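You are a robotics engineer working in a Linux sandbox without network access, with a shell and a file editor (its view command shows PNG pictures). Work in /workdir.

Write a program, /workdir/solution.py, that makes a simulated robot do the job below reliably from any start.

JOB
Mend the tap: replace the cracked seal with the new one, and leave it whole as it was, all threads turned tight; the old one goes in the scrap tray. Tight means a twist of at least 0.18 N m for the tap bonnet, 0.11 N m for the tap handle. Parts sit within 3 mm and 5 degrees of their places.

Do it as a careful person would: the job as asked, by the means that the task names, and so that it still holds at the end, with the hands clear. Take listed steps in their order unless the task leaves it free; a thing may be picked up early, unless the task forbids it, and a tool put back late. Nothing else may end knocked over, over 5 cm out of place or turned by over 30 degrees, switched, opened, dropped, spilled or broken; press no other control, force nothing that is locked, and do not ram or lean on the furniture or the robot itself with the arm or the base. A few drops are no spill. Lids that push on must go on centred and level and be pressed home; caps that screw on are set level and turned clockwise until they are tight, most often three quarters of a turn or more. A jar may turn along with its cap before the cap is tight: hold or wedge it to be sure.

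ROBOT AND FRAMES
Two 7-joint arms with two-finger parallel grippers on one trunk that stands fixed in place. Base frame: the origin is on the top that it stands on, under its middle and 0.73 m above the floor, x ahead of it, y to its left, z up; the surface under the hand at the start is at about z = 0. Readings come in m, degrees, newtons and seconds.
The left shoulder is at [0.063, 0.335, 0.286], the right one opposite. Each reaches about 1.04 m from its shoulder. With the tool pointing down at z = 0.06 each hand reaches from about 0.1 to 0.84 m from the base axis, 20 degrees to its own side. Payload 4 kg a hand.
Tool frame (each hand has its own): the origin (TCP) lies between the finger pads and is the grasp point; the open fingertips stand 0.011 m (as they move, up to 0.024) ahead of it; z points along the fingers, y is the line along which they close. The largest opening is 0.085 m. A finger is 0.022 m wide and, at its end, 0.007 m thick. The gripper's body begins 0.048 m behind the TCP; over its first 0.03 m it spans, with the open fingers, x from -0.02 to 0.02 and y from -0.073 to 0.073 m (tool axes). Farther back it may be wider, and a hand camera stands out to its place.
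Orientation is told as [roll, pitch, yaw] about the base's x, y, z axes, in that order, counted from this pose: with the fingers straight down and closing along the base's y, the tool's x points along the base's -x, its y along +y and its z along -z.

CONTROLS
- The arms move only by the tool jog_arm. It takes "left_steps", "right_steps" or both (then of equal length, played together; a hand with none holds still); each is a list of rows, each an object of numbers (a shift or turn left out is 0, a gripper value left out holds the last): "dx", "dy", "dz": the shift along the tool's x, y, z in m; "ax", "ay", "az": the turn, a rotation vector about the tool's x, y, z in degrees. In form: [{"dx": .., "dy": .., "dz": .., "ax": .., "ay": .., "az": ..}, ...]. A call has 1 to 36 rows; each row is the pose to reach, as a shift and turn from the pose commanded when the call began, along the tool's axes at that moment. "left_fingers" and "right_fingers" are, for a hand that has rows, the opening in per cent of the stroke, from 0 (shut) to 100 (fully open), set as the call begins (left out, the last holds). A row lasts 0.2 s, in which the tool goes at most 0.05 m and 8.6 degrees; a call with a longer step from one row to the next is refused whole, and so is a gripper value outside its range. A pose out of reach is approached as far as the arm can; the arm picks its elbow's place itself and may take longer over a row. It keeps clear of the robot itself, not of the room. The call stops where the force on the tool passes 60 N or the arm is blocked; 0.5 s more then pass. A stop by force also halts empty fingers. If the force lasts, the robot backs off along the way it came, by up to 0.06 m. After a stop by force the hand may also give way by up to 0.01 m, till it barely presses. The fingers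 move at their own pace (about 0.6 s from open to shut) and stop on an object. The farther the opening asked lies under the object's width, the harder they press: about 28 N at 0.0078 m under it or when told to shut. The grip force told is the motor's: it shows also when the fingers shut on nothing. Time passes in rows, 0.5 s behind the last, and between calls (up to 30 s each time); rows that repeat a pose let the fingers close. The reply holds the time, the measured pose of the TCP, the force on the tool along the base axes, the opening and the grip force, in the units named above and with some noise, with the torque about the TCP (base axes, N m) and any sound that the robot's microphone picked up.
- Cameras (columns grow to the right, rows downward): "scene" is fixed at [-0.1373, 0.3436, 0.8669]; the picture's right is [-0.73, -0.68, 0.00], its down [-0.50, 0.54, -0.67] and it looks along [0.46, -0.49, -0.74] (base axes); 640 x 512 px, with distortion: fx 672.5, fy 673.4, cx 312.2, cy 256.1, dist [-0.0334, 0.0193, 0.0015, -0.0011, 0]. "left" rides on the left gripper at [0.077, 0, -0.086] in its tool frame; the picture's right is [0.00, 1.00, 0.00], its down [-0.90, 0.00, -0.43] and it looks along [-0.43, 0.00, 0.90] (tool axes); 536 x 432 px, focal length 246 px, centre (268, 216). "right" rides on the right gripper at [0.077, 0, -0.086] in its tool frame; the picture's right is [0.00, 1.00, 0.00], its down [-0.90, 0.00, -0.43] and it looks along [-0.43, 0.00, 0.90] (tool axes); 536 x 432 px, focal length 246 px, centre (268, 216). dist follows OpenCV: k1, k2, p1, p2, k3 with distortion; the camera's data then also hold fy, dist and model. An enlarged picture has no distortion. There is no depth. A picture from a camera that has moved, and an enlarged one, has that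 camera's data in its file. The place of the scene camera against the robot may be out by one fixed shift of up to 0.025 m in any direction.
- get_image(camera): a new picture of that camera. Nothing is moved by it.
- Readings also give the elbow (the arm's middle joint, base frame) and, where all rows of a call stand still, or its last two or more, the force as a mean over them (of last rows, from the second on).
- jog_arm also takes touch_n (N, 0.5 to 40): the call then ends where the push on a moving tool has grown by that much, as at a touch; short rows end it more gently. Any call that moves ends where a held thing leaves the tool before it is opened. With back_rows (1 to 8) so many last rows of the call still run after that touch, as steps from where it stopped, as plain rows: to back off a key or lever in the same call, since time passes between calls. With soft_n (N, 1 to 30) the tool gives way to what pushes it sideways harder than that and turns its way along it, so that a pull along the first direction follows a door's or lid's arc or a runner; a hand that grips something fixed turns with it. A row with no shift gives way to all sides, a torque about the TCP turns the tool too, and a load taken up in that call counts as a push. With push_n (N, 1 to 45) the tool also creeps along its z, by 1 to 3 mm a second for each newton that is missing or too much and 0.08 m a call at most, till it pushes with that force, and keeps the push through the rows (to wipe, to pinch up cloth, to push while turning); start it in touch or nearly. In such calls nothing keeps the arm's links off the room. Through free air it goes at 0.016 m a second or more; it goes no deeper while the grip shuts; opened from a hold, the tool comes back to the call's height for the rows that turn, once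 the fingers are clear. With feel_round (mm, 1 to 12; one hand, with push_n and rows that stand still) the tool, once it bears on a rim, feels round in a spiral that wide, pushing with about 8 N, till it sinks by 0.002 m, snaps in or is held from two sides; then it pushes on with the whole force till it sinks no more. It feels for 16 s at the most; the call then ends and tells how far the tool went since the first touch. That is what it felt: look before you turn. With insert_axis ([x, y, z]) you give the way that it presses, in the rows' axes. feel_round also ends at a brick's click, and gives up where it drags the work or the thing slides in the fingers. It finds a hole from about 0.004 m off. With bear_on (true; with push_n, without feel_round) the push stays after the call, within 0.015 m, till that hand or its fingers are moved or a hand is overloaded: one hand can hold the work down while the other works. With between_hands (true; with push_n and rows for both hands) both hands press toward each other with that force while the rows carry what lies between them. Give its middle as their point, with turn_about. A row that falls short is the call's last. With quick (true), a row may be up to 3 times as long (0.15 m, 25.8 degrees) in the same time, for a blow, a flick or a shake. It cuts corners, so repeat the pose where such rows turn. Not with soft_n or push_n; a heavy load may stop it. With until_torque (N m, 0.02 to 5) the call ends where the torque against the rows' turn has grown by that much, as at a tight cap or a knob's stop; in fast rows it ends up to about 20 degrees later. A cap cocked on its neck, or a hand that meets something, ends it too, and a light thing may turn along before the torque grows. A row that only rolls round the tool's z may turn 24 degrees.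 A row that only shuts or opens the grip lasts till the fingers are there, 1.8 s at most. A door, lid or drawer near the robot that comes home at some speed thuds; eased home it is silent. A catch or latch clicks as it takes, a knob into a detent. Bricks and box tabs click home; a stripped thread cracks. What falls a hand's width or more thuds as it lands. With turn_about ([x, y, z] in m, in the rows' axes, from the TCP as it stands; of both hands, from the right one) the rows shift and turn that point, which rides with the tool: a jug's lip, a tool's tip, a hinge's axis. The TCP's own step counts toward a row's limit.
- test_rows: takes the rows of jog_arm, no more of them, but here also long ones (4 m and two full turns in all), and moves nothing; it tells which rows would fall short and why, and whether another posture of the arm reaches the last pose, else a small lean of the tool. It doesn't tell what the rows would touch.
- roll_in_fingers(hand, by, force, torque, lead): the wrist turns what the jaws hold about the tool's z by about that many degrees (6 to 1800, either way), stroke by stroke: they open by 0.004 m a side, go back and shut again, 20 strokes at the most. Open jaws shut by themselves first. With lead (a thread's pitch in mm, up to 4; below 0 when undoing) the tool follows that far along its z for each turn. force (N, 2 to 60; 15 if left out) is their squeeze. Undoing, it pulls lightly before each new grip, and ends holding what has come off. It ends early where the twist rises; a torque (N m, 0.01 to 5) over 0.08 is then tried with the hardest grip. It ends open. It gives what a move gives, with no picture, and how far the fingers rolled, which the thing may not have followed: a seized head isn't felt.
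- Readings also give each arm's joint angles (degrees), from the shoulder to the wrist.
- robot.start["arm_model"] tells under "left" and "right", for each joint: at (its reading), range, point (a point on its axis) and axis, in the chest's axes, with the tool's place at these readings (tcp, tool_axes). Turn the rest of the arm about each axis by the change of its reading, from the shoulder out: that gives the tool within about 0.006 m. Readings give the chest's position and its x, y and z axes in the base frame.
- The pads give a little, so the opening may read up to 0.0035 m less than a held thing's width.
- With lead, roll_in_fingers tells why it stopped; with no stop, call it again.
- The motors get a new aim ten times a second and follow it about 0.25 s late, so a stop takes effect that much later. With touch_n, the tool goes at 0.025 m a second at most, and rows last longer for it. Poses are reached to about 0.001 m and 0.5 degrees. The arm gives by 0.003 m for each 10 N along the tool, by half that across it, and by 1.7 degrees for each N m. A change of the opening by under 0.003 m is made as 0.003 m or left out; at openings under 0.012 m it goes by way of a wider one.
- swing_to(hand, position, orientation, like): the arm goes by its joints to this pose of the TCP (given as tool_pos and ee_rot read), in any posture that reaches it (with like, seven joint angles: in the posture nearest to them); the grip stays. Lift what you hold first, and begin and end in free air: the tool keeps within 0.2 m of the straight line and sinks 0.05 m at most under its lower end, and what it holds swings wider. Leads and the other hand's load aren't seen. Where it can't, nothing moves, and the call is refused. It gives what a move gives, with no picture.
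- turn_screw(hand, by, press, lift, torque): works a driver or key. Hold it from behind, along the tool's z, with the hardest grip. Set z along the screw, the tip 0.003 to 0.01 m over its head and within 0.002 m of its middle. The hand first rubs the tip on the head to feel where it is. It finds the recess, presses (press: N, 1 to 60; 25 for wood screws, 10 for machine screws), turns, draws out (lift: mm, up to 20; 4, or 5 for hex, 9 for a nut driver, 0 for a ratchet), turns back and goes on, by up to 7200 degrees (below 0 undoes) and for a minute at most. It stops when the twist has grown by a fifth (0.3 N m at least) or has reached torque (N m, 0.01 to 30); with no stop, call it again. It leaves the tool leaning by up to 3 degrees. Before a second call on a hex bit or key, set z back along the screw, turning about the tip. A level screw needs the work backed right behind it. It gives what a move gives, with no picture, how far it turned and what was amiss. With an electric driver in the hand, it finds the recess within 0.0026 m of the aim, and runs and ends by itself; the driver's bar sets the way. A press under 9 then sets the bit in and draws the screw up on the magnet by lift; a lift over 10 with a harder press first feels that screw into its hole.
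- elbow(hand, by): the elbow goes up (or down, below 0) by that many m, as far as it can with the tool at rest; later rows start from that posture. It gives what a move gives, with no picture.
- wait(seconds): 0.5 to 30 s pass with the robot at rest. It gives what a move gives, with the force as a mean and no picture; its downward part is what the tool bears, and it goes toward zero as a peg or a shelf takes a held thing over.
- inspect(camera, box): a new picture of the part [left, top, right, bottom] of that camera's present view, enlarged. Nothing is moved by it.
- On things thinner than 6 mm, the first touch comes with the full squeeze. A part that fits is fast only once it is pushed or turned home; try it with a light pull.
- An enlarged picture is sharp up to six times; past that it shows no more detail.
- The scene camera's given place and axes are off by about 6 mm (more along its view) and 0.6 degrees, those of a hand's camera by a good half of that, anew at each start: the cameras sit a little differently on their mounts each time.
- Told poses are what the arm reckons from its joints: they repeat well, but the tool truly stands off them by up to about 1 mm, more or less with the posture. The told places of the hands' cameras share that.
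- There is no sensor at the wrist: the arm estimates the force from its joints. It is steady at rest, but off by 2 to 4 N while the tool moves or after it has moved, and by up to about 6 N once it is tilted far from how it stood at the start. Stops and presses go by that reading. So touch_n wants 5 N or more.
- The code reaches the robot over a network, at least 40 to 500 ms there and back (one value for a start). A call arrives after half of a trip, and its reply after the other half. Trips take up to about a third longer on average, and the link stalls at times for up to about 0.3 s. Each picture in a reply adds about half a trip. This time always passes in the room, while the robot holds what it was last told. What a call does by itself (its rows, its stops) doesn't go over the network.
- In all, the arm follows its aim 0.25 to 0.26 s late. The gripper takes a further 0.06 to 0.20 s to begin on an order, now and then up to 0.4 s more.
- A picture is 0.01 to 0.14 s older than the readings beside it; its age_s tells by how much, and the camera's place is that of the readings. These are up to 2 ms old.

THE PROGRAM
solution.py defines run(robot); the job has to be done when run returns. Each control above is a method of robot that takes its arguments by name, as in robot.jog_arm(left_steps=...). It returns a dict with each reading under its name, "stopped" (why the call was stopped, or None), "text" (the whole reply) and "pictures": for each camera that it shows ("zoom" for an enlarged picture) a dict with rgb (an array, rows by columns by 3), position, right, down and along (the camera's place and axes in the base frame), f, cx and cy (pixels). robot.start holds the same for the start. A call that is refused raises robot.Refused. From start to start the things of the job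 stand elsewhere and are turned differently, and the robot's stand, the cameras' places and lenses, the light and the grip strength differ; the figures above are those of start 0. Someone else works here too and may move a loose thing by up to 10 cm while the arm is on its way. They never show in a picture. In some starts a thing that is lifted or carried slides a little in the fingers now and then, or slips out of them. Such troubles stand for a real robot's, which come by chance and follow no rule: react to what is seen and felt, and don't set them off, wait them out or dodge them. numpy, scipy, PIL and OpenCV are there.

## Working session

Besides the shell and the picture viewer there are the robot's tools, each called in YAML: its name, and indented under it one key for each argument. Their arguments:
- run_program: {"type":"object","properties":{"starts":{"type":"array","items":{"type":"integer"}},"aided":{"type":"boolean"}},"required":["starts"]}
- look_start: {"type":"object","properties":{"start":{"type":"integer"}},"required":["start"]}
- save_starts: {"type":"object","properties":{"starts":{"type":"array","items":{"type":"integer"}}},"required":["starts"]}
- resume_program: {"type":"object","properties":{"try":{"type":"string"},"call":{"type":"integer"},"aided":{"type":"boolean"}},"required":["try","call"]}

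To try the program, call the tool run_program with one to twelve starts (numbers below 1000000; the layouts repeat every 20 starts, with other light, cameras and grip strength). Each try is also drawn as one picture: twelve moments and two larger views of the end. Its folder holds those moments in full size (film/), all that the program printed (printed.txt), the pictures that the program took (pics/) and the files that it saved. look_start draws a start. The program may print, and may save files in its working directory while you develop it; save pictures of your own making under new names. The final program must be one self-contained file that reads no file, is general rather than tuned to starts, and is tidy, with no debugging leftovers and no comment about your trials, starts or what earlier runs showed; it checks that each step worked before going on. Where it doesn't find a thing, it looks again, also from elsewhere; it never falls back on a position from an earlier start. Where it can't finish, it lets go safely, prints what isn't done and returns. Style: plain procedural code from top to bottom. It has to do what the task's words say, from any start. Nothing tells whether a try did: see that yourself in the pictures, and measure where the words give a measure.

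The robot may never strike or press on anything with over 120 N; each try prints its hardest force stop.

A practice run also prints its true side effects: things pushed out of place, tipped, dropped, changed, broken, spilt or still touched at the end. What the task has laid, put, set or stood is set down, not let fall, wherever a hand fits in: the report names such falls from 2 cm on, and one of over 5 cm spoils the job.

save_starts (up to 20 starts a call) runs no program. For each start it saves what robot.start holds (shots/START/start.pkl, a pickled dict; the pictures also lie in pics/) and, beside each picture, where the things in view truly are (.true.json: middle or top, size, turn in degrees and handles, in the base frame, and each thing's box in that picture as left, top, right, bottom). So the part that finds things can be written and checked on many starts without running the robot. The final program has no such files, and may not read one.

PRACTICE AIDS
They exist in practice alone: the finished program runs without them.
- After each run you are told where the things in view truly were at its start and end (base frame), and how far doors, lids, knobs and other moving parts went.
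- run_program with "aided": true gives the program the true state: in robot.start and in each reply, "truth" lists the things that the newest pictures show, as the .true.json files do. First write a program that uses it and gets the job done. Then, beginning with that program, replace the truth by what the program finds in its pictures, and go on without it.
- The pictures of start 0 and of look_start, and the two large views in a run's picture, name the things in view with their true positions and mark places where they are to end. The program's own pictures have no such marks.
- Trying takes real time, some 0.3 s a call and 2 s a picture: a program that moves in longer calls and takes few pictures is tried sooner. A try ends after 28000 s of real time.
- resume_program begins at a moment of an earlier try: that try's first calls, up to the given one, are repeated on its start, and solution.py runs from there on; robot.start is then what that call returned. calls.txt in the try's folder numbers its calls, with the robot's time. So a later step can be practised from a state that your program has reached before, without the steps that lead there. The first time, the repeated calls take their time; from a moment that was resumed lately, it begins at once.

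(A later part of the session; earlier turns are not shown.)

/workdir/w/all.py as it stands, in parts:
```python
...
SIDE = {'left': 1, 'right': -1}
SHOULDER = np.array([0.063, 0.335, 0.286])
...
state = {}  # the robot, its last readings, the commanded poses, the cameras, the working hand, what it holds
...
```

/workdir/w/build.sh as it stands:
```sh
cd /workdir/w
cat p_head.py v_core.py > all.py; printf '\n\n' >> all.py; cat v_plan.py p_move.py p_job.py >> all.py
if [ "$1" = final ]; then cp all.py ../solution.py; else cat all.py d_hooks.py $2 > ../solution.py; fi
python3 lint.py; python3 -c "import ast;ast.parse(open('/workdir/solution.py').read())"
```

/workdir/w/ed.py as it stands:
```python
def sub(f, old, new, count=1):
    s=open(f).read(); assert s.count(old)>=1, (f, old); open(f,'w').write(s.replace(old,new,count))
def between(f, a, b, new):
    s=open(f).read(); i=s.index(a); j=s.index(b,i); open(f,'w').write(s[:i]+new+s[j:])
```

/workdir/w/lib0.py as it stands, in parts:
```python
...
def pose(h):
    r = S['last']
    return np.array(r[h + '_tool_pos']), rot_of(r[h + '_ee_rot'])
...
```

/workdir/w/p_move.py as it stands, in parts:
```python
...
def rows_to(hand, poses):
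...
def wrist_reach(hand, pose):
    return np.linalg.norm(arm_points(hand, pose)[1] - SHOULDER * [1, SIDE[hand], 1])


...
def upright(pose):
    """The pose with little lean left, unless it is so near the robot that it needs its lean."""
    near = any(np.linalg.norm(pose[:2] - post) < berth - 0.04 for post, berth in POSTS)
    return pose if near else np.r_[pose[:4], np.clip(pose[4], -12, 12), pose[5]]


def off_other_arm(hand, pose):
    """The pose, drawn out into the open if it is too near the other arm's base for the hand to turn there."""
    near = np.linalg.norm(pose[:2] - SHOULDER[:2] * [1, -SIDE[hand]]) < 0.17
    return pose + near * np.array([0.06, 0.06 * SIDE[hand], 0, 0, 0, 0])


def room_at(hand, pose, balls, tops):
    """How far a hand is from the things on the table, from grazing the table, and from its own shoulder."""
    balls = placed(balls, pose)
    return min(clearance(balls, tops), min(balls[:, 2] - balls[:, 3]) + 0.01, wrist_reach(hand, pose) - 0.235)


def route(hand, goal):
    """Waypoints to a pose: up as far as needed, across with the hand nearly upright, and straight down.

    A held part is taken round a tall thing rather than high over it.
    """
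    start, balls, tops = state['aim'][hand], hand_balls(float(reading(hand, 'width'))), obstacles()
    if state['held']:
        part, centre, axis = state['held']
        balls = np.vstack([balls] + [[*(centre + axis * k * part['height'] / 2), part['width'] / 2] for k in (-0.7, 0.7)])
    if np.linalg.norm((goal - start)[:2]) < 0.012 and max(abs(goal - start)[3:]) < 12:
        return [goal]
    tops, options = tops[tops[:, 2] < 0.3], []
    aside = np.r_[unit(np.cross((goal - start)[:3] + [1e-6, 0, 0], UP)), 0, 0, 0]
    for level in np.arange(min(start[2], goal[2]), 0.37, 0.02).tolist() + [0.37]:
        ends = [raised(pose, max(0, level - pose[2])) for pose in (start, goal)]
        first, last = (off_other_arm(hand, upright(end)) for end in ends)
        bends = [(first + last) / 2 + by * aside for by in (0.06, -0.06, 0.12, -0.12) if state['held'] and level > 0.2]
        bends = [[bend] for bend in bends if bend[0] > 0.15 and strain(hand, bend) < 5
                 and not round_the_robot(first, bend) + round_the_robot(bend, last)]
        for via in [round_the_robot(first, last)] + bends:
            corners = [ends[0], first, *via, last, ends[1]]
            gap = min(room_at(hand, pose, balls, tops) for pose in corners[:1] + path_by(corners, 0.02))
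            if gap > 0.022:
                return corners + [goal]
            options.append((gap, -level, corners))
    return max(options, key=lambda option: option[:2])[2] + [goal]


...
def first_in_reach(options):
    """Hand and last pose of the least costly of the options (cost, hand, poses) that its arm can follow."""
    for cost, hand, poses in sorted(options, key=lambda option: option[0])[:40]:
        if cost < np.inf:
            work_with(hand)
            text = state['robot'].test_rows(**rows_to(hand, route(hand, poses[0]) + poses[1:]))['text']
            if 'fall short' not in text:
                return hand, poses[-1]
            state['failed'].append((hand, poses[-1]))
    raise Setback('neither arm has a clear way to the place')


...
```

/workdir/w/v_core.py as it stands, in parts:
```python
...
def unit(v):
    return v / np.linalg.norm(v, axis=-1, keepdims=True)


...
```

```bash
cd /workdir/w; python3 - <<'E'
from ed import *
sub('p_move.py', '''def room_at(hand, pose, balls, tops):''', '''def drawn_in(hand, pose):
    """The pose, moved toward the shoulder if it is at the end of the arm's reach."""
    out = unit((pose[:3] - SHOULDER * [1, SIDE[hand], 1]) * [1, 1, 0])
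    return pose - np.r_[1.2 * max(0, wrist_reach(hand, pose) - 0.71) * out, 0, 0, 0]


def room_at(hand, pose, balls, tops):''')
sub('p_move.py', '''(off_other_arm(hand, upright(end)) for end in ends)''', '''(drawn_in(hand, off_other_arm(hand, upright(end))) for end in ends)''')
sub('p_move.py', '''            text = state['robot'].test_rows(**rows_to(hand, route(hand, poses[0]) + poses[1:]))['text']
''', '''            way = route(hand, poses[0])  # its first rise does no harm by falling short
            text = state['robot'].test_rows(**rows_to(hand, (way[1:] or way) + poses[1:]))['text']
''')
E
sh build.sh; cat v_core.py
```

```text
undefined set() unused {None} long [] lines 1600
# ---------------------------------------------------------------- pictures and edges

def unit(v):
    return v / np.linalg.norm(v, axis=-1, keepdims=True)


def turned(rotvec):
    return Rotation.from_rotvec(rotvec).as_matrix()


def project(pic, points):
    """Pixel places of points of the base frame."""
    d = np.asarray(points) - pic['position']
    scale = pic['f'] / np.maximum(d @ pic['along'], 1e-3)
    return np.stack([pic['cx'] + scale * (d @ pic['right']), pic['cy'] + scale * (d @ pic['down'])], -1)


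def sample(image, uv):
    flat = (uv.reshape(len(uv), -1, 2) - 0.5).astype(np.float32)
    values = cv2.remap(image, flat[..., 0], flat[..., 1], cv2.INTER_LINEAR, borderMode=cv2.BORDER_REPLICATE)
    return values.reshape(uv.shape[:-1] + image.shape[2:])


def tones(pic, blur):
    """The picture blurred, on a scale that gives dark and bright edges a like weight."""
    if ('tones', blur) not in pic:
        pic['tones', blur] = 60 * np.log(cv2.GaussianBlur(pic['rgb'].astype(np.float32), (0, 0), blur) + 40)
    return pic['tones', blur]


def in_picture(pic, uv, margin=3):
    return ((uv > margin) & (uv < np.array(pic['rgb'].shape[1::-1]) - margin)).all(-1)


def in_pixels(pic, points, tangents):
    """Pixel places of edge points, and the directions across the edges."""
    uv = project(pic, points)
    along = unit(project(pic, points + 1e-4 * tangents) - uv)
    return uv, along[..., ::-1] * [1, -1]


def nearest_edges(pic, uv, across, sign, reach):
    """Offset to the clearest edge near each point, and a weight from 0 to 1 for it."""
    steps = np.arange(-reach - 1, reach + 1.01, 0.5)
    profile = sample(tones(pic, 1.0), uv[:, None] + steps[None, :, None] * across[:, None])
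    change, steps = profile[:, 2:] - profile[:, :-2], steps[1:-1]
    strength = np.linalg.norm(change, axis=2) * (change.sum(2) * np.reshape(sign, (-1, 1)) >= 0)
    peak = np.zeros_like(strength, bool)
    peak[:, 1:-1] = (strength[:, 1:-1] >= strength[:, :-2]) & (strength[:, 1:-1] > strength[:, 2:])
    worth = peak * strength / (strength + 6) * np.exp(-0.5 * (steps / reach) ** 2)
    k, rows = np.clip(worth.argmax(1), 1, len(steps) - 2), np.arange(len(uv))
    a, b, c = strength[rows, k - 1], strength[rows, k], strength[rows, k + 1]
    offset = steps[k] + 0.5 * np.clip((a - c) / (2 * (a - 2 * b + c) - 1e-9), -1, 1)
    return offset, b / (b + 2) * (b > 1.0) * peak[rows, k] * in_picture(pic, uv)


def fit_edges(pic, pixels, start, expected, spread, reach, sign=0):
    """One round of drawing a model's edges, pixels(values), onto those of the picture."""
    uv, across = pixels(start)
    offset, weight = nearest_edges(pic, uv, across, sign, reach)
    target, scale = uv + offset[:, None] * across, max(0.7, reach / 4)

    def misses(values):
        return ((pixels(values)[0] - target) * across).sum(1)

    def cost(values):
        e = misses(values) / scale
        return np.r_[weight * np.sign(e) * np.sqrt(np.log1p(e * e)), (values - expected) / spread]

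    values = least_squares(cost, start, x_scale=spread, max_nfev=8).x
    matched = (abs(misses(values)) < 1.2) & (weight > 0)
    return values, matched.sum() / max(in_picture(pic, uv).sum(), len(uv) / 2)


def best_shift(pic, points, tangents, shifts, width, sign=None):
    """The shift that lays the edge points best on edges about `width` pixels wide, and its score."""
    across = in_pixels(pic, points, tangents)[1] * width
    image = tones(pic, width / 2)
    scores = []
    for some in np.array_split(shifts, len(shifts) // 2000 + 1):
        uv = project(pic, points + some[:, None])
        change = sample(image, uv + across) - sample(image, uv - across)
        change = np.linalg.norm(change, axis=2) if sign is None else change.mean(2) * sign
        scores.append(np.mean(change / (abs(change) + 15) * in_picture(pic, uv), 1))
    scores = np.concatenate(scores)
    return shifts[scores.argmax()], scores.max()


def grid(step, *halves):
    axes = [np.arange(-round(half / step), round(half / step) + 1) * step for half in halves]
    return np.stack(np.meshgrid(*axes), -1).reshape(-1, len(halves))


def line(a, b, count):
    a, b = np.array(a, float), np.array(b, float)
    return np.linspace(a, b, count), np.tile(unit(b - a), (count, 1))


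def joined(edges):
    return np.vstack([e[0] for e in edges]), np.vstack([e[1] for e in edges])


# ---------------------------------------------------------------- the hand cameras' true places

def remounted(pic, mount):
    """The picture with its camera shifted and turned (tool axes) from the told place."""
    axes = pic['tool'][1]
    turn = turned(axes @ mount[3:])
    return dict(pic, position=pic['position'] + axes @ mount[:3],
                **{name: turn @ pic[name] for name in ('right', 'down', 'along')})


def fit_mount(pic):
    """How far a hand's camera is off its told place, from the edges of that hand's finger pads."""
    edges, sign = [], []
    for side in (1, -1):
        for a, b, count, brighter in PAD_EDGES:
            a, b = ((np.array(end) / 1000 + [0, pic['opening'] / 2, 0]) * [1, side, 1] for end in (a, b))
            edges.append(line(a, b, count))
            sign += [brighter * side] * count
    (origin, axes), (points, tangents), sign = pic['tool'], joined(edges), np.array(sign)
    points, tangents = origin + points @ axes.T, tangents @ axes.T
    shift, _ = best_shift(pic, points, tangents, grid(0.0007, 0.011, 0.009, 0.014) @ axes.T, 4, sign)
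    mount, spread = np.r_[-shift @ axes, 0, 0, 0], np.array([0.003, 0.003, 0.004, 0.004, 0.004, 0.004])
    for reach in (6, 4, 2, 2):
        mount, match = fit_edges(pic, lambda m: in_pixels(remounted(pic, m), points, tangents),
                                 mount, np.zeros(6), spread, reach, sign)
    return mount, match


# ---------------------------------------------------------------- round parts

def resting_height(part, axis):
    """How high a part's centre is over what it rests on."""
    radii, heights = np.array(part['profile']).T / 1000
    return np.max(radii * np.hypot(*axis[:2]) - (heights - part['height'] / 2) * axis[2])


def resting_axes(part):
    """The axes of a part that stands, that lies on its side, and that stands on its head: a list for each."""
    headings = np.radians(np.arange(0, 360 if part['turns'] else 180, 5 if part is HANDLE else 10))
    lying = [unit(np.array([np.cos(heading), np.sin(heading), part['taper']])) for heading in headings]
    return [[UP], lying] + [[-UP]] * bool(part['turns'])


def hidden_by_fingers(pic, points):
    origin, axes = pic['tool']
    eye, points = (pic['position'] - origin) @ axes, (points - origin) @ axes
    path = points[:, None] + np.linspace(0, 0.5, 40)[None, :, None] * (eye - points)[:, None]
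    x, y, z = abs(path[..., 0]), abs(path[..., 1]) - pic['opening'] / 2, path[..., 2]
    pads = (x < 0.012) & (y > -0.0005) & (y < 0.008) & (z < 0.025)
    links = (x < 0.016) & (y > 0.004) & (y < 0.025) & (z < 0.012)
    return (pads | links).any(1)


def outline(pic, part, centre, axis):
    """Points and tangents of the rims and flanks of a round part that the camera can see; a grip makes it oval."""
    radii, heights = np.array(part['profile']).T / 1000
    foot = centre - axis * heights[-1] / 2
    eye = pic['position'] - foot
    eye_height = eye @ axis
    eye_out = np.linalg.norm(eye - eye_height * axis)
    u = (eye - eye_height * axis) / eye_out
    v = np.cross(axis, u)
    edges = []
    for radius, height in np.array(part['rims']) / 1000:
        angle = np.linspace(-np.pi, np.pi, int(16 + 2400 * radius), endpoint=False)[:, None]
        edges.append((foot + height * axis + radius * (np.cos(angle) * u + np.sin(angle) * v),
                      np.cos(angle) * v - np.sin(angle) * u))
    for (r0, z0), (r1, z1), count in part['flanks']:
        cosine = (r0 + (r1 - r0) / (z1 - z0) * (eye_height * 1000 - z0)) / 1000 / eye_out
        for side in (1, -1) if abs(cosine) < 1 else ():
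            out = cosine * u + side * np.sqrt(1 - cosine ** 2) * v
            edges.append(line(foot + (r0 * out + z0 * axis) / 1000, foot + (r1 * out + z1 * axis) / 1000, count))
    points, tangents = joined(edges)
    path = points[:, None] - foot + np.geomspace(0.0005, 0.1, 40)[None, :, None] * unit(pic['position'] - points)[:, None]
    up = path @ axis
    out = np.linalg.norm(path - up[..., None] * axis, axis=2)
    solid = (up > 2e-4) & (up < heights[-1] - 2e-4) & (out < np.interp(up, heights, radii) - 3e-4)
    solid &= out > np.interp(up, *(np.array(part['bore']).T[::-1] / 1000)) + 2e-4
    jaws, squash = pic['tool'][1][:, 1], max(0, 1 - pic['opening'] / part['width'])
    for direction, growth in ((jaws, -0.85 * squash), (np.cross(jaws, axis), 0.15 * squash)):
        points += growth * np.outer((points - centre) @ direction, direction)
    seen = np.flatnonzero(~solid.any(1) & ~hidden_by_fingers(pic, points))
    patches = np.round(project(pic, points[seen]) * np.linalg.norm(eye) / pic['f'] / 0.001)
    seen = seen[np.unique(patches, axis=0, return_index=True)[1]]
    return points[seen], tangents[seen]


def fit_part(pic, part, centre, axis, spread, frame=np.eye(3)):
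    """A round part's centre and axis drawn onto the picture, and the share of its edges that match.

    spread tells how far it may shift along, and turn about, the axes of the frame.
    """
    values, match = np.zeros(6), 0.0
    for reach in (6, 4, 2, 2):
        here, turn = centre + frame @ values[:3], turned(frame @ values[3:])
        points, tangents = outline(pic, part, here, turn @ axis)
        if len(points) < 20:
            return centre, axis, 0.0
        points, tangents = (points - here) @ turn, tangents @ turn

        def pixels(v):
            q = turned(frame @ v[3:])
            return in_pixels(pic, centre + frame @ v[:3] + points @ q.T, tangents @ q.T)

        values, match = fit_edges(pic, pixels, values, np.zeros(6), np.array(spread), reach)
    return centre + frame @ values[:3], turned(frame @ values[3:]) @ axis, match


def has_its_colour(pic, part, centre, axis):
    """The new seal is blue, and no other part is; the cracked one is a reddish brown all over."""
    offsets = outline(pic, part, centre, axis)[0] - centre
    outer = offsets[np.argsort(np.linalg.norm(np.cross(offsets, axis), axis=1))[len(offsets) // 2:]]
    red, green, blue = np.log(sample(pic['rgb'].astype(np.float32), project(pic, centre + 0.8 * outer)[None])[0] + 12).T
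    if part is OLD_SEAL:
        return np.percentile(red - green, 25) > 0.19
    return (np.median(blue - red) > 0.4) == (part is NEW_SEAL)


def find_part(pic, part, guesses, shifts, spread, frame=np.eye(3), width=3):
    """Centre, axis and match of the best fit of a part, starting from guesses (centre, axis) and shifts of them."""
    starts = guesses[:1]
    for centre, axis in guesses:
        points, tangents = outline(pic, part, centre, axis)
        if len(points) >= 20:
            starts.append((centre + best_shift(pic, points, tangents, shifts, width)[0], axis))
    fits = [fit_part(pic, part, centre, axis, spread, frame) for centre, axis in starts]
    fits = [fit for fit in fits if fit[2] > 0.2 and has_its_colour(pic, part, *fit[:2])]
    return max(fits, key=lambda fit: fit[2], default=(*guesses[0], 0.0))


def find_near(pic, part, guesses, radius, leeway=0.0):
    """A part that rests within this radius of one of the guesses; leeway frees its height and its tilt."""
    pixel = np.linalg.norm(guesses[0][0] - pic['position']) / pic['f']
    step = max(3 * pixel, radius / 25)
    spread = [0.003, 0.003, 0.0001 + leeway, 0.005 + 30 * leeway, 0.005 + 30 * leeway, 0.1]
    return find_part(pic, part, guesses, grid(step, radius, radius, 0), spread, width=step / pixel)


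def find_on_stud(pic, part, centre, rise):
    """A part on the stud, at this centre or up to `rise` above it."""
    shifts = grid(0.0006, 0.0012, 0.0012, rise / 2 + 0.003) + rise / 2 * UP
    return find_part(pic, part, [(centre, UP)], shifts, [0.0003, 0.0003, 0.003, 0.005, 0.005, 0.005])


def find_in_fingers(pic, part, centre, axis):
    """A held part, in the tool's axes; it may have slid, or swung about the line of the jaws."""
    origin, axes = pic['tool']
    pivot, fits = centre + part['grip'] * axis, []
    for tilts, reach in (([0], 0.002), (range(-30, 31, 5), 0.012)):
        turns = [turned([0, np.radians(tilt), 0]) for tilt in tilts]
        guesses = [(origin + axes @ (pivot + turn @ (centre - pivot)), axes @ turn @ axis) for turn in turns]
        shifts = grid(0.0006, reach, 0, reach) @ axes.T
        fits.append(find_part(pic, part, guesses, shifts, [0.003, 0.001, 0.003, 0.03, 0.08, 0.03], axes))
        if fits[0][2] > 0.7:
            break
    seen, along, match = fits[-1] if fits[-1][2] > fits[0][2] + 0.05 else fits[0]
    return (seen - origin) @ axes, along @ axes, match
```

run_program:
  starts: [242,140,141,143,153,155,158,165,166,179,228,262]

```text
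start 242: the program ran to its end; ended at 1221 s after 600 calls; force stops 0; side effects: drip worn on the floor; picture: runs/064_start242/film.png
truly, at the start (base frame, m): new seal middle [0.249, 0.154, 0.006], turned -32.0 degrees; tap bonnet middle [0.12, -0.02, 0.089], turned -90.0 degrees; tap handle middle [0.12, -0.02, 0.154], turned -90.0 degrees; drip scrap top [0.18, -0.334, 0.004], turned -97.0 degrees; leaflet middle [0.383, -0.314, 0.133], turned -81.0 degrees; scrap tray middle [0.18, -0.334, 0.013], turned -97.0 degrees; handle rest middle [0.182, -0.191, 0.017], turned -110.0 degrees
truly, at the end (base frame, m): new seal middle [0.249, 0.154, 0.006], turned -32.0 degrees; tap bonnet middle [0.341, 0.132, 0.012], turned -29.0 degrees; tap handle middle [0.307, 0.038, 0.04], turned -179.0 degrees; drip scrap top [0.18, -0.334, 0.004], turned -97.0 degrees; tap spares carton middle [0.41, 0.4, 0.028], turned -98.0 degrees; leaflet middle [0.383, -0.314, 0.133], turned -81.0 degrees
Setback: the left arm did not get to where it was sent.
Setback: the left arm did not get to where it was sent.
Setback: the part has swung too far in the fingers.
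Setback: the cracked seal is not where it should be.
Setback: the part has swung too far in the fingers.
Setback: the left arm did not get to where it was sent.
Setback: the left arm did not get to where it was sent.
1014 stopped in row 4 (left hand): the held thing left the tool; the commanded pose is now the measured o ['heard: thud']
Setback: the cracked seal has slipped out of the fingers.
1015  ['heard: thud, thud']
1017  ['heard: thud, thud']
le "solution.py", line 1226, in pick_up
    drag_clear(part)
    ~~~~~~~~~~^^^^^^
  File "solution.py", line 1639, in g
    before = state.get('held'); r = f(*a, **k)
                                    ~^^^^^^^^^
  File "solution.py", line 1207, in drag_clear
    if is_on_stud(part) or crowd[round_cells(centre, 0.003)].max() < 0.02:
                           ~~~~~~~~~~~~~~~~~~~~~~~~~~~~~~~~~~~~~^^
    return umr_maximum(a, axis, None, out, keepdims, initial, where)
ValueError: zero-size array to reduction operation maximum which has no identity

start 140: the program ran to its end; ended at 741 s after 344 calls; force stops 0; side effects: none; picture: runs/064_start140/film.png
truly, at the start (base frame, m): new seal middle [0.259, 0.038, 0.006], turned -177.0 degrees; tap bonnet middle [0.32, 0.13, 0.089], turned -90.0 degrees; tap handle middle [0.32, 0.13, 0.154], turned -90.0 degrees; drip scrap top [0.244, -0.181, 0.004], turned -76.0 degrees; leaflet middle [0.535, -0.191, 0.133], turned -84.0 degrees; handle rest middle [0.338, -0.011, 0.017], turned -69.0 degrees; scrap tray middle [0.244, -0.181, 0.013], turned -76.0 degrees
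truly, at the end (base frame, m): new seal middle [0.32, 0.13, 0.091], turned -147.0 degrees; tap bonnet middle [0.32, 0.13, 0.089], turned 9.0 degrees; tap handle middle [0.32, 0.13, 0.154], turned -87.0 degrees; cracked seal middle [0.248, -0.181, 0.01], turned -105.0 degrees; drip scrap top [0.244, -0.181, 0.004], turned -76.0 degrees
The tap is mended.

start 141: the program ran to its end; ended at 1056 s after 481 calls; force stops 0; side effects: none; picture: runs/064_start141/film.png
truly, at the start (base frame, m): new seal middle [0.312, 0.233, 0.006], turned -60.0 degrees; tap bonnet middle [0.27, 0.13, 0.089], turned -90.0 degrees; tap handle middle [0.27, 0.13, 0.154], turned -90.0 degrees; drip scrap top [0.258, -0.204, 0.004], turned -56.0 degrees; leaflet middle [0.533, -0.205, 0.133], turned -101.0 degrees
truly, at the end (base frame, m): tap bonnet middle [0.27, 0.13, 0.089], turned -104.0 degrees; tap handle middle [0.27, 0.13, 0.154], turned -86.0 degrees; cracked seal middle [0.261, -0.196, 0.01], turned -90.0 degrees; drip scrap top [0.258, -0.204, 0.004], turned -56.0 degrees
408 stopped in row 6 (left hand): the held thing left the tool; the commanded pose is now the measured o ['heard: thud']
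Setback: the cracked seal has slipped out of the fingers.
Setback: the new seal is not where it should be.
The tap is mended.

start 143: the program ran to its end; ended at 792 s after 378 calls; force stops 0; side effects: none; picture: runs/064_start143/film.png
truly, at the start (base frame, m): new seal middle [0.355, 0.266, 0.006], turned 22.0 degrees; tap bonnet middle [0.32, 0.13, 0.089], turned -90.0 degrees; tap handle middle [0.32, 0.13, 0.154], turned -90.0 degrees; drip scrap top [0.354, -0.185, 0.004], turned -91.0 degrees; leaflet middle [0.536, -0.224, 0.133], turned -95.0 degrees; handle rest middle [0.329, -0.018, 0.017], turned -101.0 degrees; scrap tray middle [0.354, -0.185, 0.013], turned -91.0 degrees
truly, at the end (base frame, m): new seal middle [0.32, 0.13, 0.091], turned 29.0 degrees; tap bonnet middle [0.32, 0.13, 0.089], turned -103.0 degrees; tap handle middle [0.32, 0.13, 0.154], turned -82.0 degrees; cracked seal middle [0.358, -0.183, 0.01], turned -105.0 degrees; drip scrap top [0.354, -0.185, 0.004], turned -91.0 degrees
Setback: the new seal is not where it should be.
The tap is mended.

start 153: the program ran to its end; ended at 1281 s after 628 calls; force stops 0; side effects: none; picture: runs/064_start153/film.png
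truly, at the start (base frame, m): new seal middle [0.243, 0.218, 0.006], turned -176.0 degrees; tap bonnet middle [0.27, 0.08, 0.089], turned -90.0 degrees; tap handle middle [0.27, 0.08, 0.154], turned -90.0 degrees; drip scrap top [0.245, -0.182, 0.004], turned -96.0 degrees; leaflet middle [0.496, -0.265, 0.133], turned -95.0 degrees; scrap tray middle [0.245, -0.182, 0.013], turned -96.0 degrees; handle rest middle [0.204, -0.049, 0.017], turned -76.0 degrees
truly, at the end (base frame, m): tap bonnet middle [0.27, 0.08, 0.089], turned -102.0 degrees; tap handle middle [0.27, 0.08, 0.154], turned 30.0 degrees; cracked seal middle [0.245, -0.181, 0.01], turned -90.0 degrees; drip scrap top [0.245, -0.182, 0.004], turned -96.0 degrees
554 stopped in row 8 (right hand): the held thing left the tool; the commanded pose is now the measured  ['heard: thud']
Setback: the handle has slipped out of the fingers.
655 stopped in row 4 (left hand): the held thing left the tool; the commanded pose is now the measured o []
Setback: the handle has slipped out of the fingers.
770  ['the right tool went since the first touch: [0.0063, -0.0026, -0.0027]']
Setback: the handle is not between the fingers.
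802  ['heard: thud']
Setback: the handle does not get down to its place.
999 stopped in row 5 (right hand): the held thing left the tool; the commanded pose is now the measured  []
Setback: the handle has slipped out of the fingers.
1118 stopped in row 2 (right hand): it sank and bears again, or is held from two sides; the commanded pos ['the right tool went since the first touch: [-0.0023, -0.0018, -0.0064]']
The tap is mended.

start 155: the program ran to its end; ended at 946 s after 463 calls; force stops 0; side effects: none; picture: runs/064_start155/film.png
truly, at the start (base frame, m): new seal middle [0.312, 0.2, 0.006], turned 49.0 degrees; tap bonnet middle [0.32, 0.08, 0.089], turned -90.0 degrees; tap handle middle [0.32, 0.08, 0.154], turned -90.0 degrees; drip scrap top [0.245, -0.197, 0.004], turned -86.0 degrees; handle rest middle [0.25, -0.041, 0.017], turned -77.0 degrees; leaflet middle [0.565, -0.288, 0.133], turned -83.0 degrees; scrap tray middle [0.245, -0.197, 0.013], turned -86.0 degrees
truly, at the end (base frame, m): new seal middle [0.32, 0.08, 0.091], turned 140.0 degrees; tap bonnet middle [0.32, 0.08, 0.089], turned 3.0 degrees; tap handle middle [0.32, 0.08, 0.154], turned -88.0 degrees; cracked seal middle [0.247, -0.199, 0.01], turned -120.0 degrees; drip scrap top [0.245, -0.197, 0.004], turned -86.0 degrees
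Setback: the new seal is not where it should be.
464 stopped in row 11 (right hand): the held thing left the tool; the commanded pose is now the measured ['heard: thud']
Setback: the new seal has slipped out of the fingers.
611  ['the right tool went since the first touch: [0.0001, 0.0, -0.0019]']
The tap is mended.

start 158: the program ran to its end; ended at 741 s after 366 calls; force stops 0; side effects: none; picture: runs/064_start158/film.png
truly, at the start (base frame, m): new seal middle [0.344, 0.264, 0.006], turned -58.0 degrees; tap bonnet middle [0.32, 0.08, 0.089], turned -90.0 degrees; tap handle middle [0.32, 0.08, 0.154], turned -90.0 degrees; drip scrap top [0.303, -0.243, 0.004], turned -125.0 degrees; leaflet middle [0.59, -0.261, 0.133], turned -81.0 degrees; handle rest middle [0.204, 0.047, 0.017], turned -124.0 degrees
truly, at the end (base frame, m): tap bonnet middle [0.32, 0.08, 0.089], turned -103.0 degrees; tap handle middle [0.32, 0.08, 0.154], turned 42.0 degrees; cracked seal middle [0.303, -0.244, 0.01], turned -120.0 degrees; drip scrap top [0.303, -0.243, 0.004], turned -125.0 degrees
The tap is mended.

start 165: the program ran to its end; ended at 1123 s after 541 calls; force stops 0; side effects: none; picture: runs/064_start165/film.png
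truly, at the start (base frame, m): new seal middle [0.314, 0.225, 0.006], turned 98.0 degrees; tap bonnet middle [0.27, 0.03, 0.089], turned -90.0 degrees; tap handle middle [0.27, 0.03, 0.154], turned -90.0 degrees; drip scrap top [0.27, -0.26, 0.004], turned -102.0 degrees; leaflet middle [0.504, -0.353, 0.133], turned -94.0 degrees; scrap tray middle [0.27, -0.26, 0.013], turned -102.0 degrees; handle rest middle [0.177, -0.115, 0.017], turned -101.0 degrees
truly, at the end (base frame, m): new seal middle [0.271, 0.03, 0.091], turned 135.0 degrees; tap bonnet middle [0.27, 0.03, 0.089], turned -11.0 degrees; tap handle middle [0.27, 0.03, 0.154], turned -86.0 degrees; cracked seal middle [0.27, -0.259, 0.01], turned -90.0 degrees; drip scrap top [0.27, -0.26, 0.004], turned -102.0 degrees; leaflet middle [0.504, -0.353, 0.133], turned -94.0 degrees
408 stopped in row 6 (right hand): the held thing left the tool; the commanded pose is now the measured  []
Setback: the new seal has slipped out of the fingers.
520 stopped in row 10 (right hand): the held thing left the tool; the commanded pose is now the measured ['heard: thud']
Setback: the bonnet has slipped out of the fingers.
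677 stopped in row 4 (right hand): the held thing left the tool; the commanded pose is now the measured  []
Setback: the bonnet has slipped out of the fingers.
The tap is mended.

start 166: the program ran to its end; ended at 1080 s after 498 calls; force stops 0; side effects: none; picture: runs/064_start166/film.png
truly, at the start (base frame, m): new seal middle [0.256, 0.282, 0.006], turned 162.0 degrees; tap bonnet middle [0.32, 0.08, 0.089], turned -90.0 degrees; tap handle middle [0.32, 0.08, 0.154], turned -90.0 degrees; drip scrap top [0.28, -0.257, 0.004], turned -82.0 degrees; tap spares carton middle [0.61, 0.5, 0.028], turned -98.0 degrees; leaflet middle [0.588, -0.209, 0.133], turned -91.0 degrees
truly, at the end (base frame, m): new seal middle [0.319, 0.08, 0.091], turned -142.0 degrees; tap bonnet middle [0.32, 0.08, 0.089], turned -107.0 degrees; tap handle middle [0.32, 0.08, 0.154], turned -92.0 degrees; cracked seal middle [0.283, -0.257, 0.01], turned -105.0 degrees; drip scrap top [0.28, -0.257, 0.004], turned -82.0 degrees
238 stopped in row 2 (right hand): the held thing left the tool; the commanded pose is now the measured  []
Setback: the handle has slipped out of the fingers.
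489 stopped in row 5 (right hand): the held thing left the tool; the commanded pose is now the measured  ['heard: thud']
Setback: the new seal has slipped out of the fingers.
The tap is mended.

start 179: the program ran to its end; ended at 764 s after 360 calls; force stops 0; side effects: none; picture: runs/064_start179/film.png
truly, at the start (base frame, m): new seal middle [0.168, 0.253, 0.006], turned 86.0 degrees; tap bonnet middle [0.22, 0.08, 0.089], turned -90.0 degrees; tap handle middle [0.22, 0.08, 0.154], turned -90.0 degrees; drip scrap top [0.252, -0.236, 0.004], turned -99.0 degrees; leaflet middle [0.494, -0.272, 0.133], turned -106.0 degrees
truly, at the end (base frame, m): tap bonnet middle [0.22, 0.08, 0.089], turned -107.0 degrees; tap handle middle [0.22, 0.08, 0.154], turned -80.0 degrees; cracked seal middle [0.254, -0.236, 0.01], turned -90.0 degrees; drip scrap top [0.253, -0.236, 0.004], turned -99.0 degrees
The tap is mended.

start 228: the program ran to its end; ended at 720 s after 385 calls; force stops 0; side effects: none; picture: runs/064_start228/film.png
truly, at the start (base frame, m): tap bonnet middle [0.17, 0.03, 0.089], turned -90.0 degrees; tap handle middle [0.17, 0.03, 0.154], turned -90.0 degrees; drip scrap top [0.077, -0.181, 0.004], turned -119.0 degrees; tap spares carton middle [0.46, 0.45, 0.028], turned -98.0 degrees
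truly, at the end (base frame, m): tap bonnet middle [0.17, 0.03, 0.089], turned 5.0 degrees; tap handle middle [0.17, 0.03, 0.154], turned 39.0 degrees; cracked seal middle [0.08, -0.181, 0.009], turned -91.0 degrees; drip scrap top [0.077, -0.181, 0.004], turned -119.0 degrees; leaflet middle [0.419, -0.318, 0.133], turned -99.0 degrees; tap spares carton middle [0.46, 0.45, 0.028], turned -98.0 degrees
571 stopped in row 2 (right hand): it sank and bears again, or is held from two sides; the commanded pos ['the right tool went since the first touch: [-0.0001, 0.0, 0.0]']
The tap is mended.

start 262: the program ran to its end; ended at 658 s after 349 calls; force stops 0; side effects: none; picture: runs/064_start262/film.png
truly, at the start (base frame, m): new seal middle [0.249, 0.154, 0.006], turned -32.0 degrees; tap bonnet middle [0.12, -0.02, 0.089], turned -90.0 degrees; tap handle middle [0.12, -0.02, 0.154], turned -90.0 degrees; drip scrap top [0.18, -0.334, 0.004], turned -97.0 degrees; leaflet middle [0.383, -0.314, 0.133], turned -81.0 degrees
truly, at the end (base frame, m): tap bonnet middle [0.12, -0.02, 0.089], turned -54.0 degrees; tap handle middle [0.12, -0.02, 0.154], turned -87.0 degrees; cracked seal middle [0.179, -0.331, 0.01], turned 60.0 degrees; drip scrap top [0.18, -0.334, 0.004], turned -97.0 degrees; leaflet middle [0.383, -0.314, 0.133], turned -81.0 degrees; tap spares carton middle [0.41, 0.4, 0.028], turned -98.0 degrees
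The tap is mended.
```

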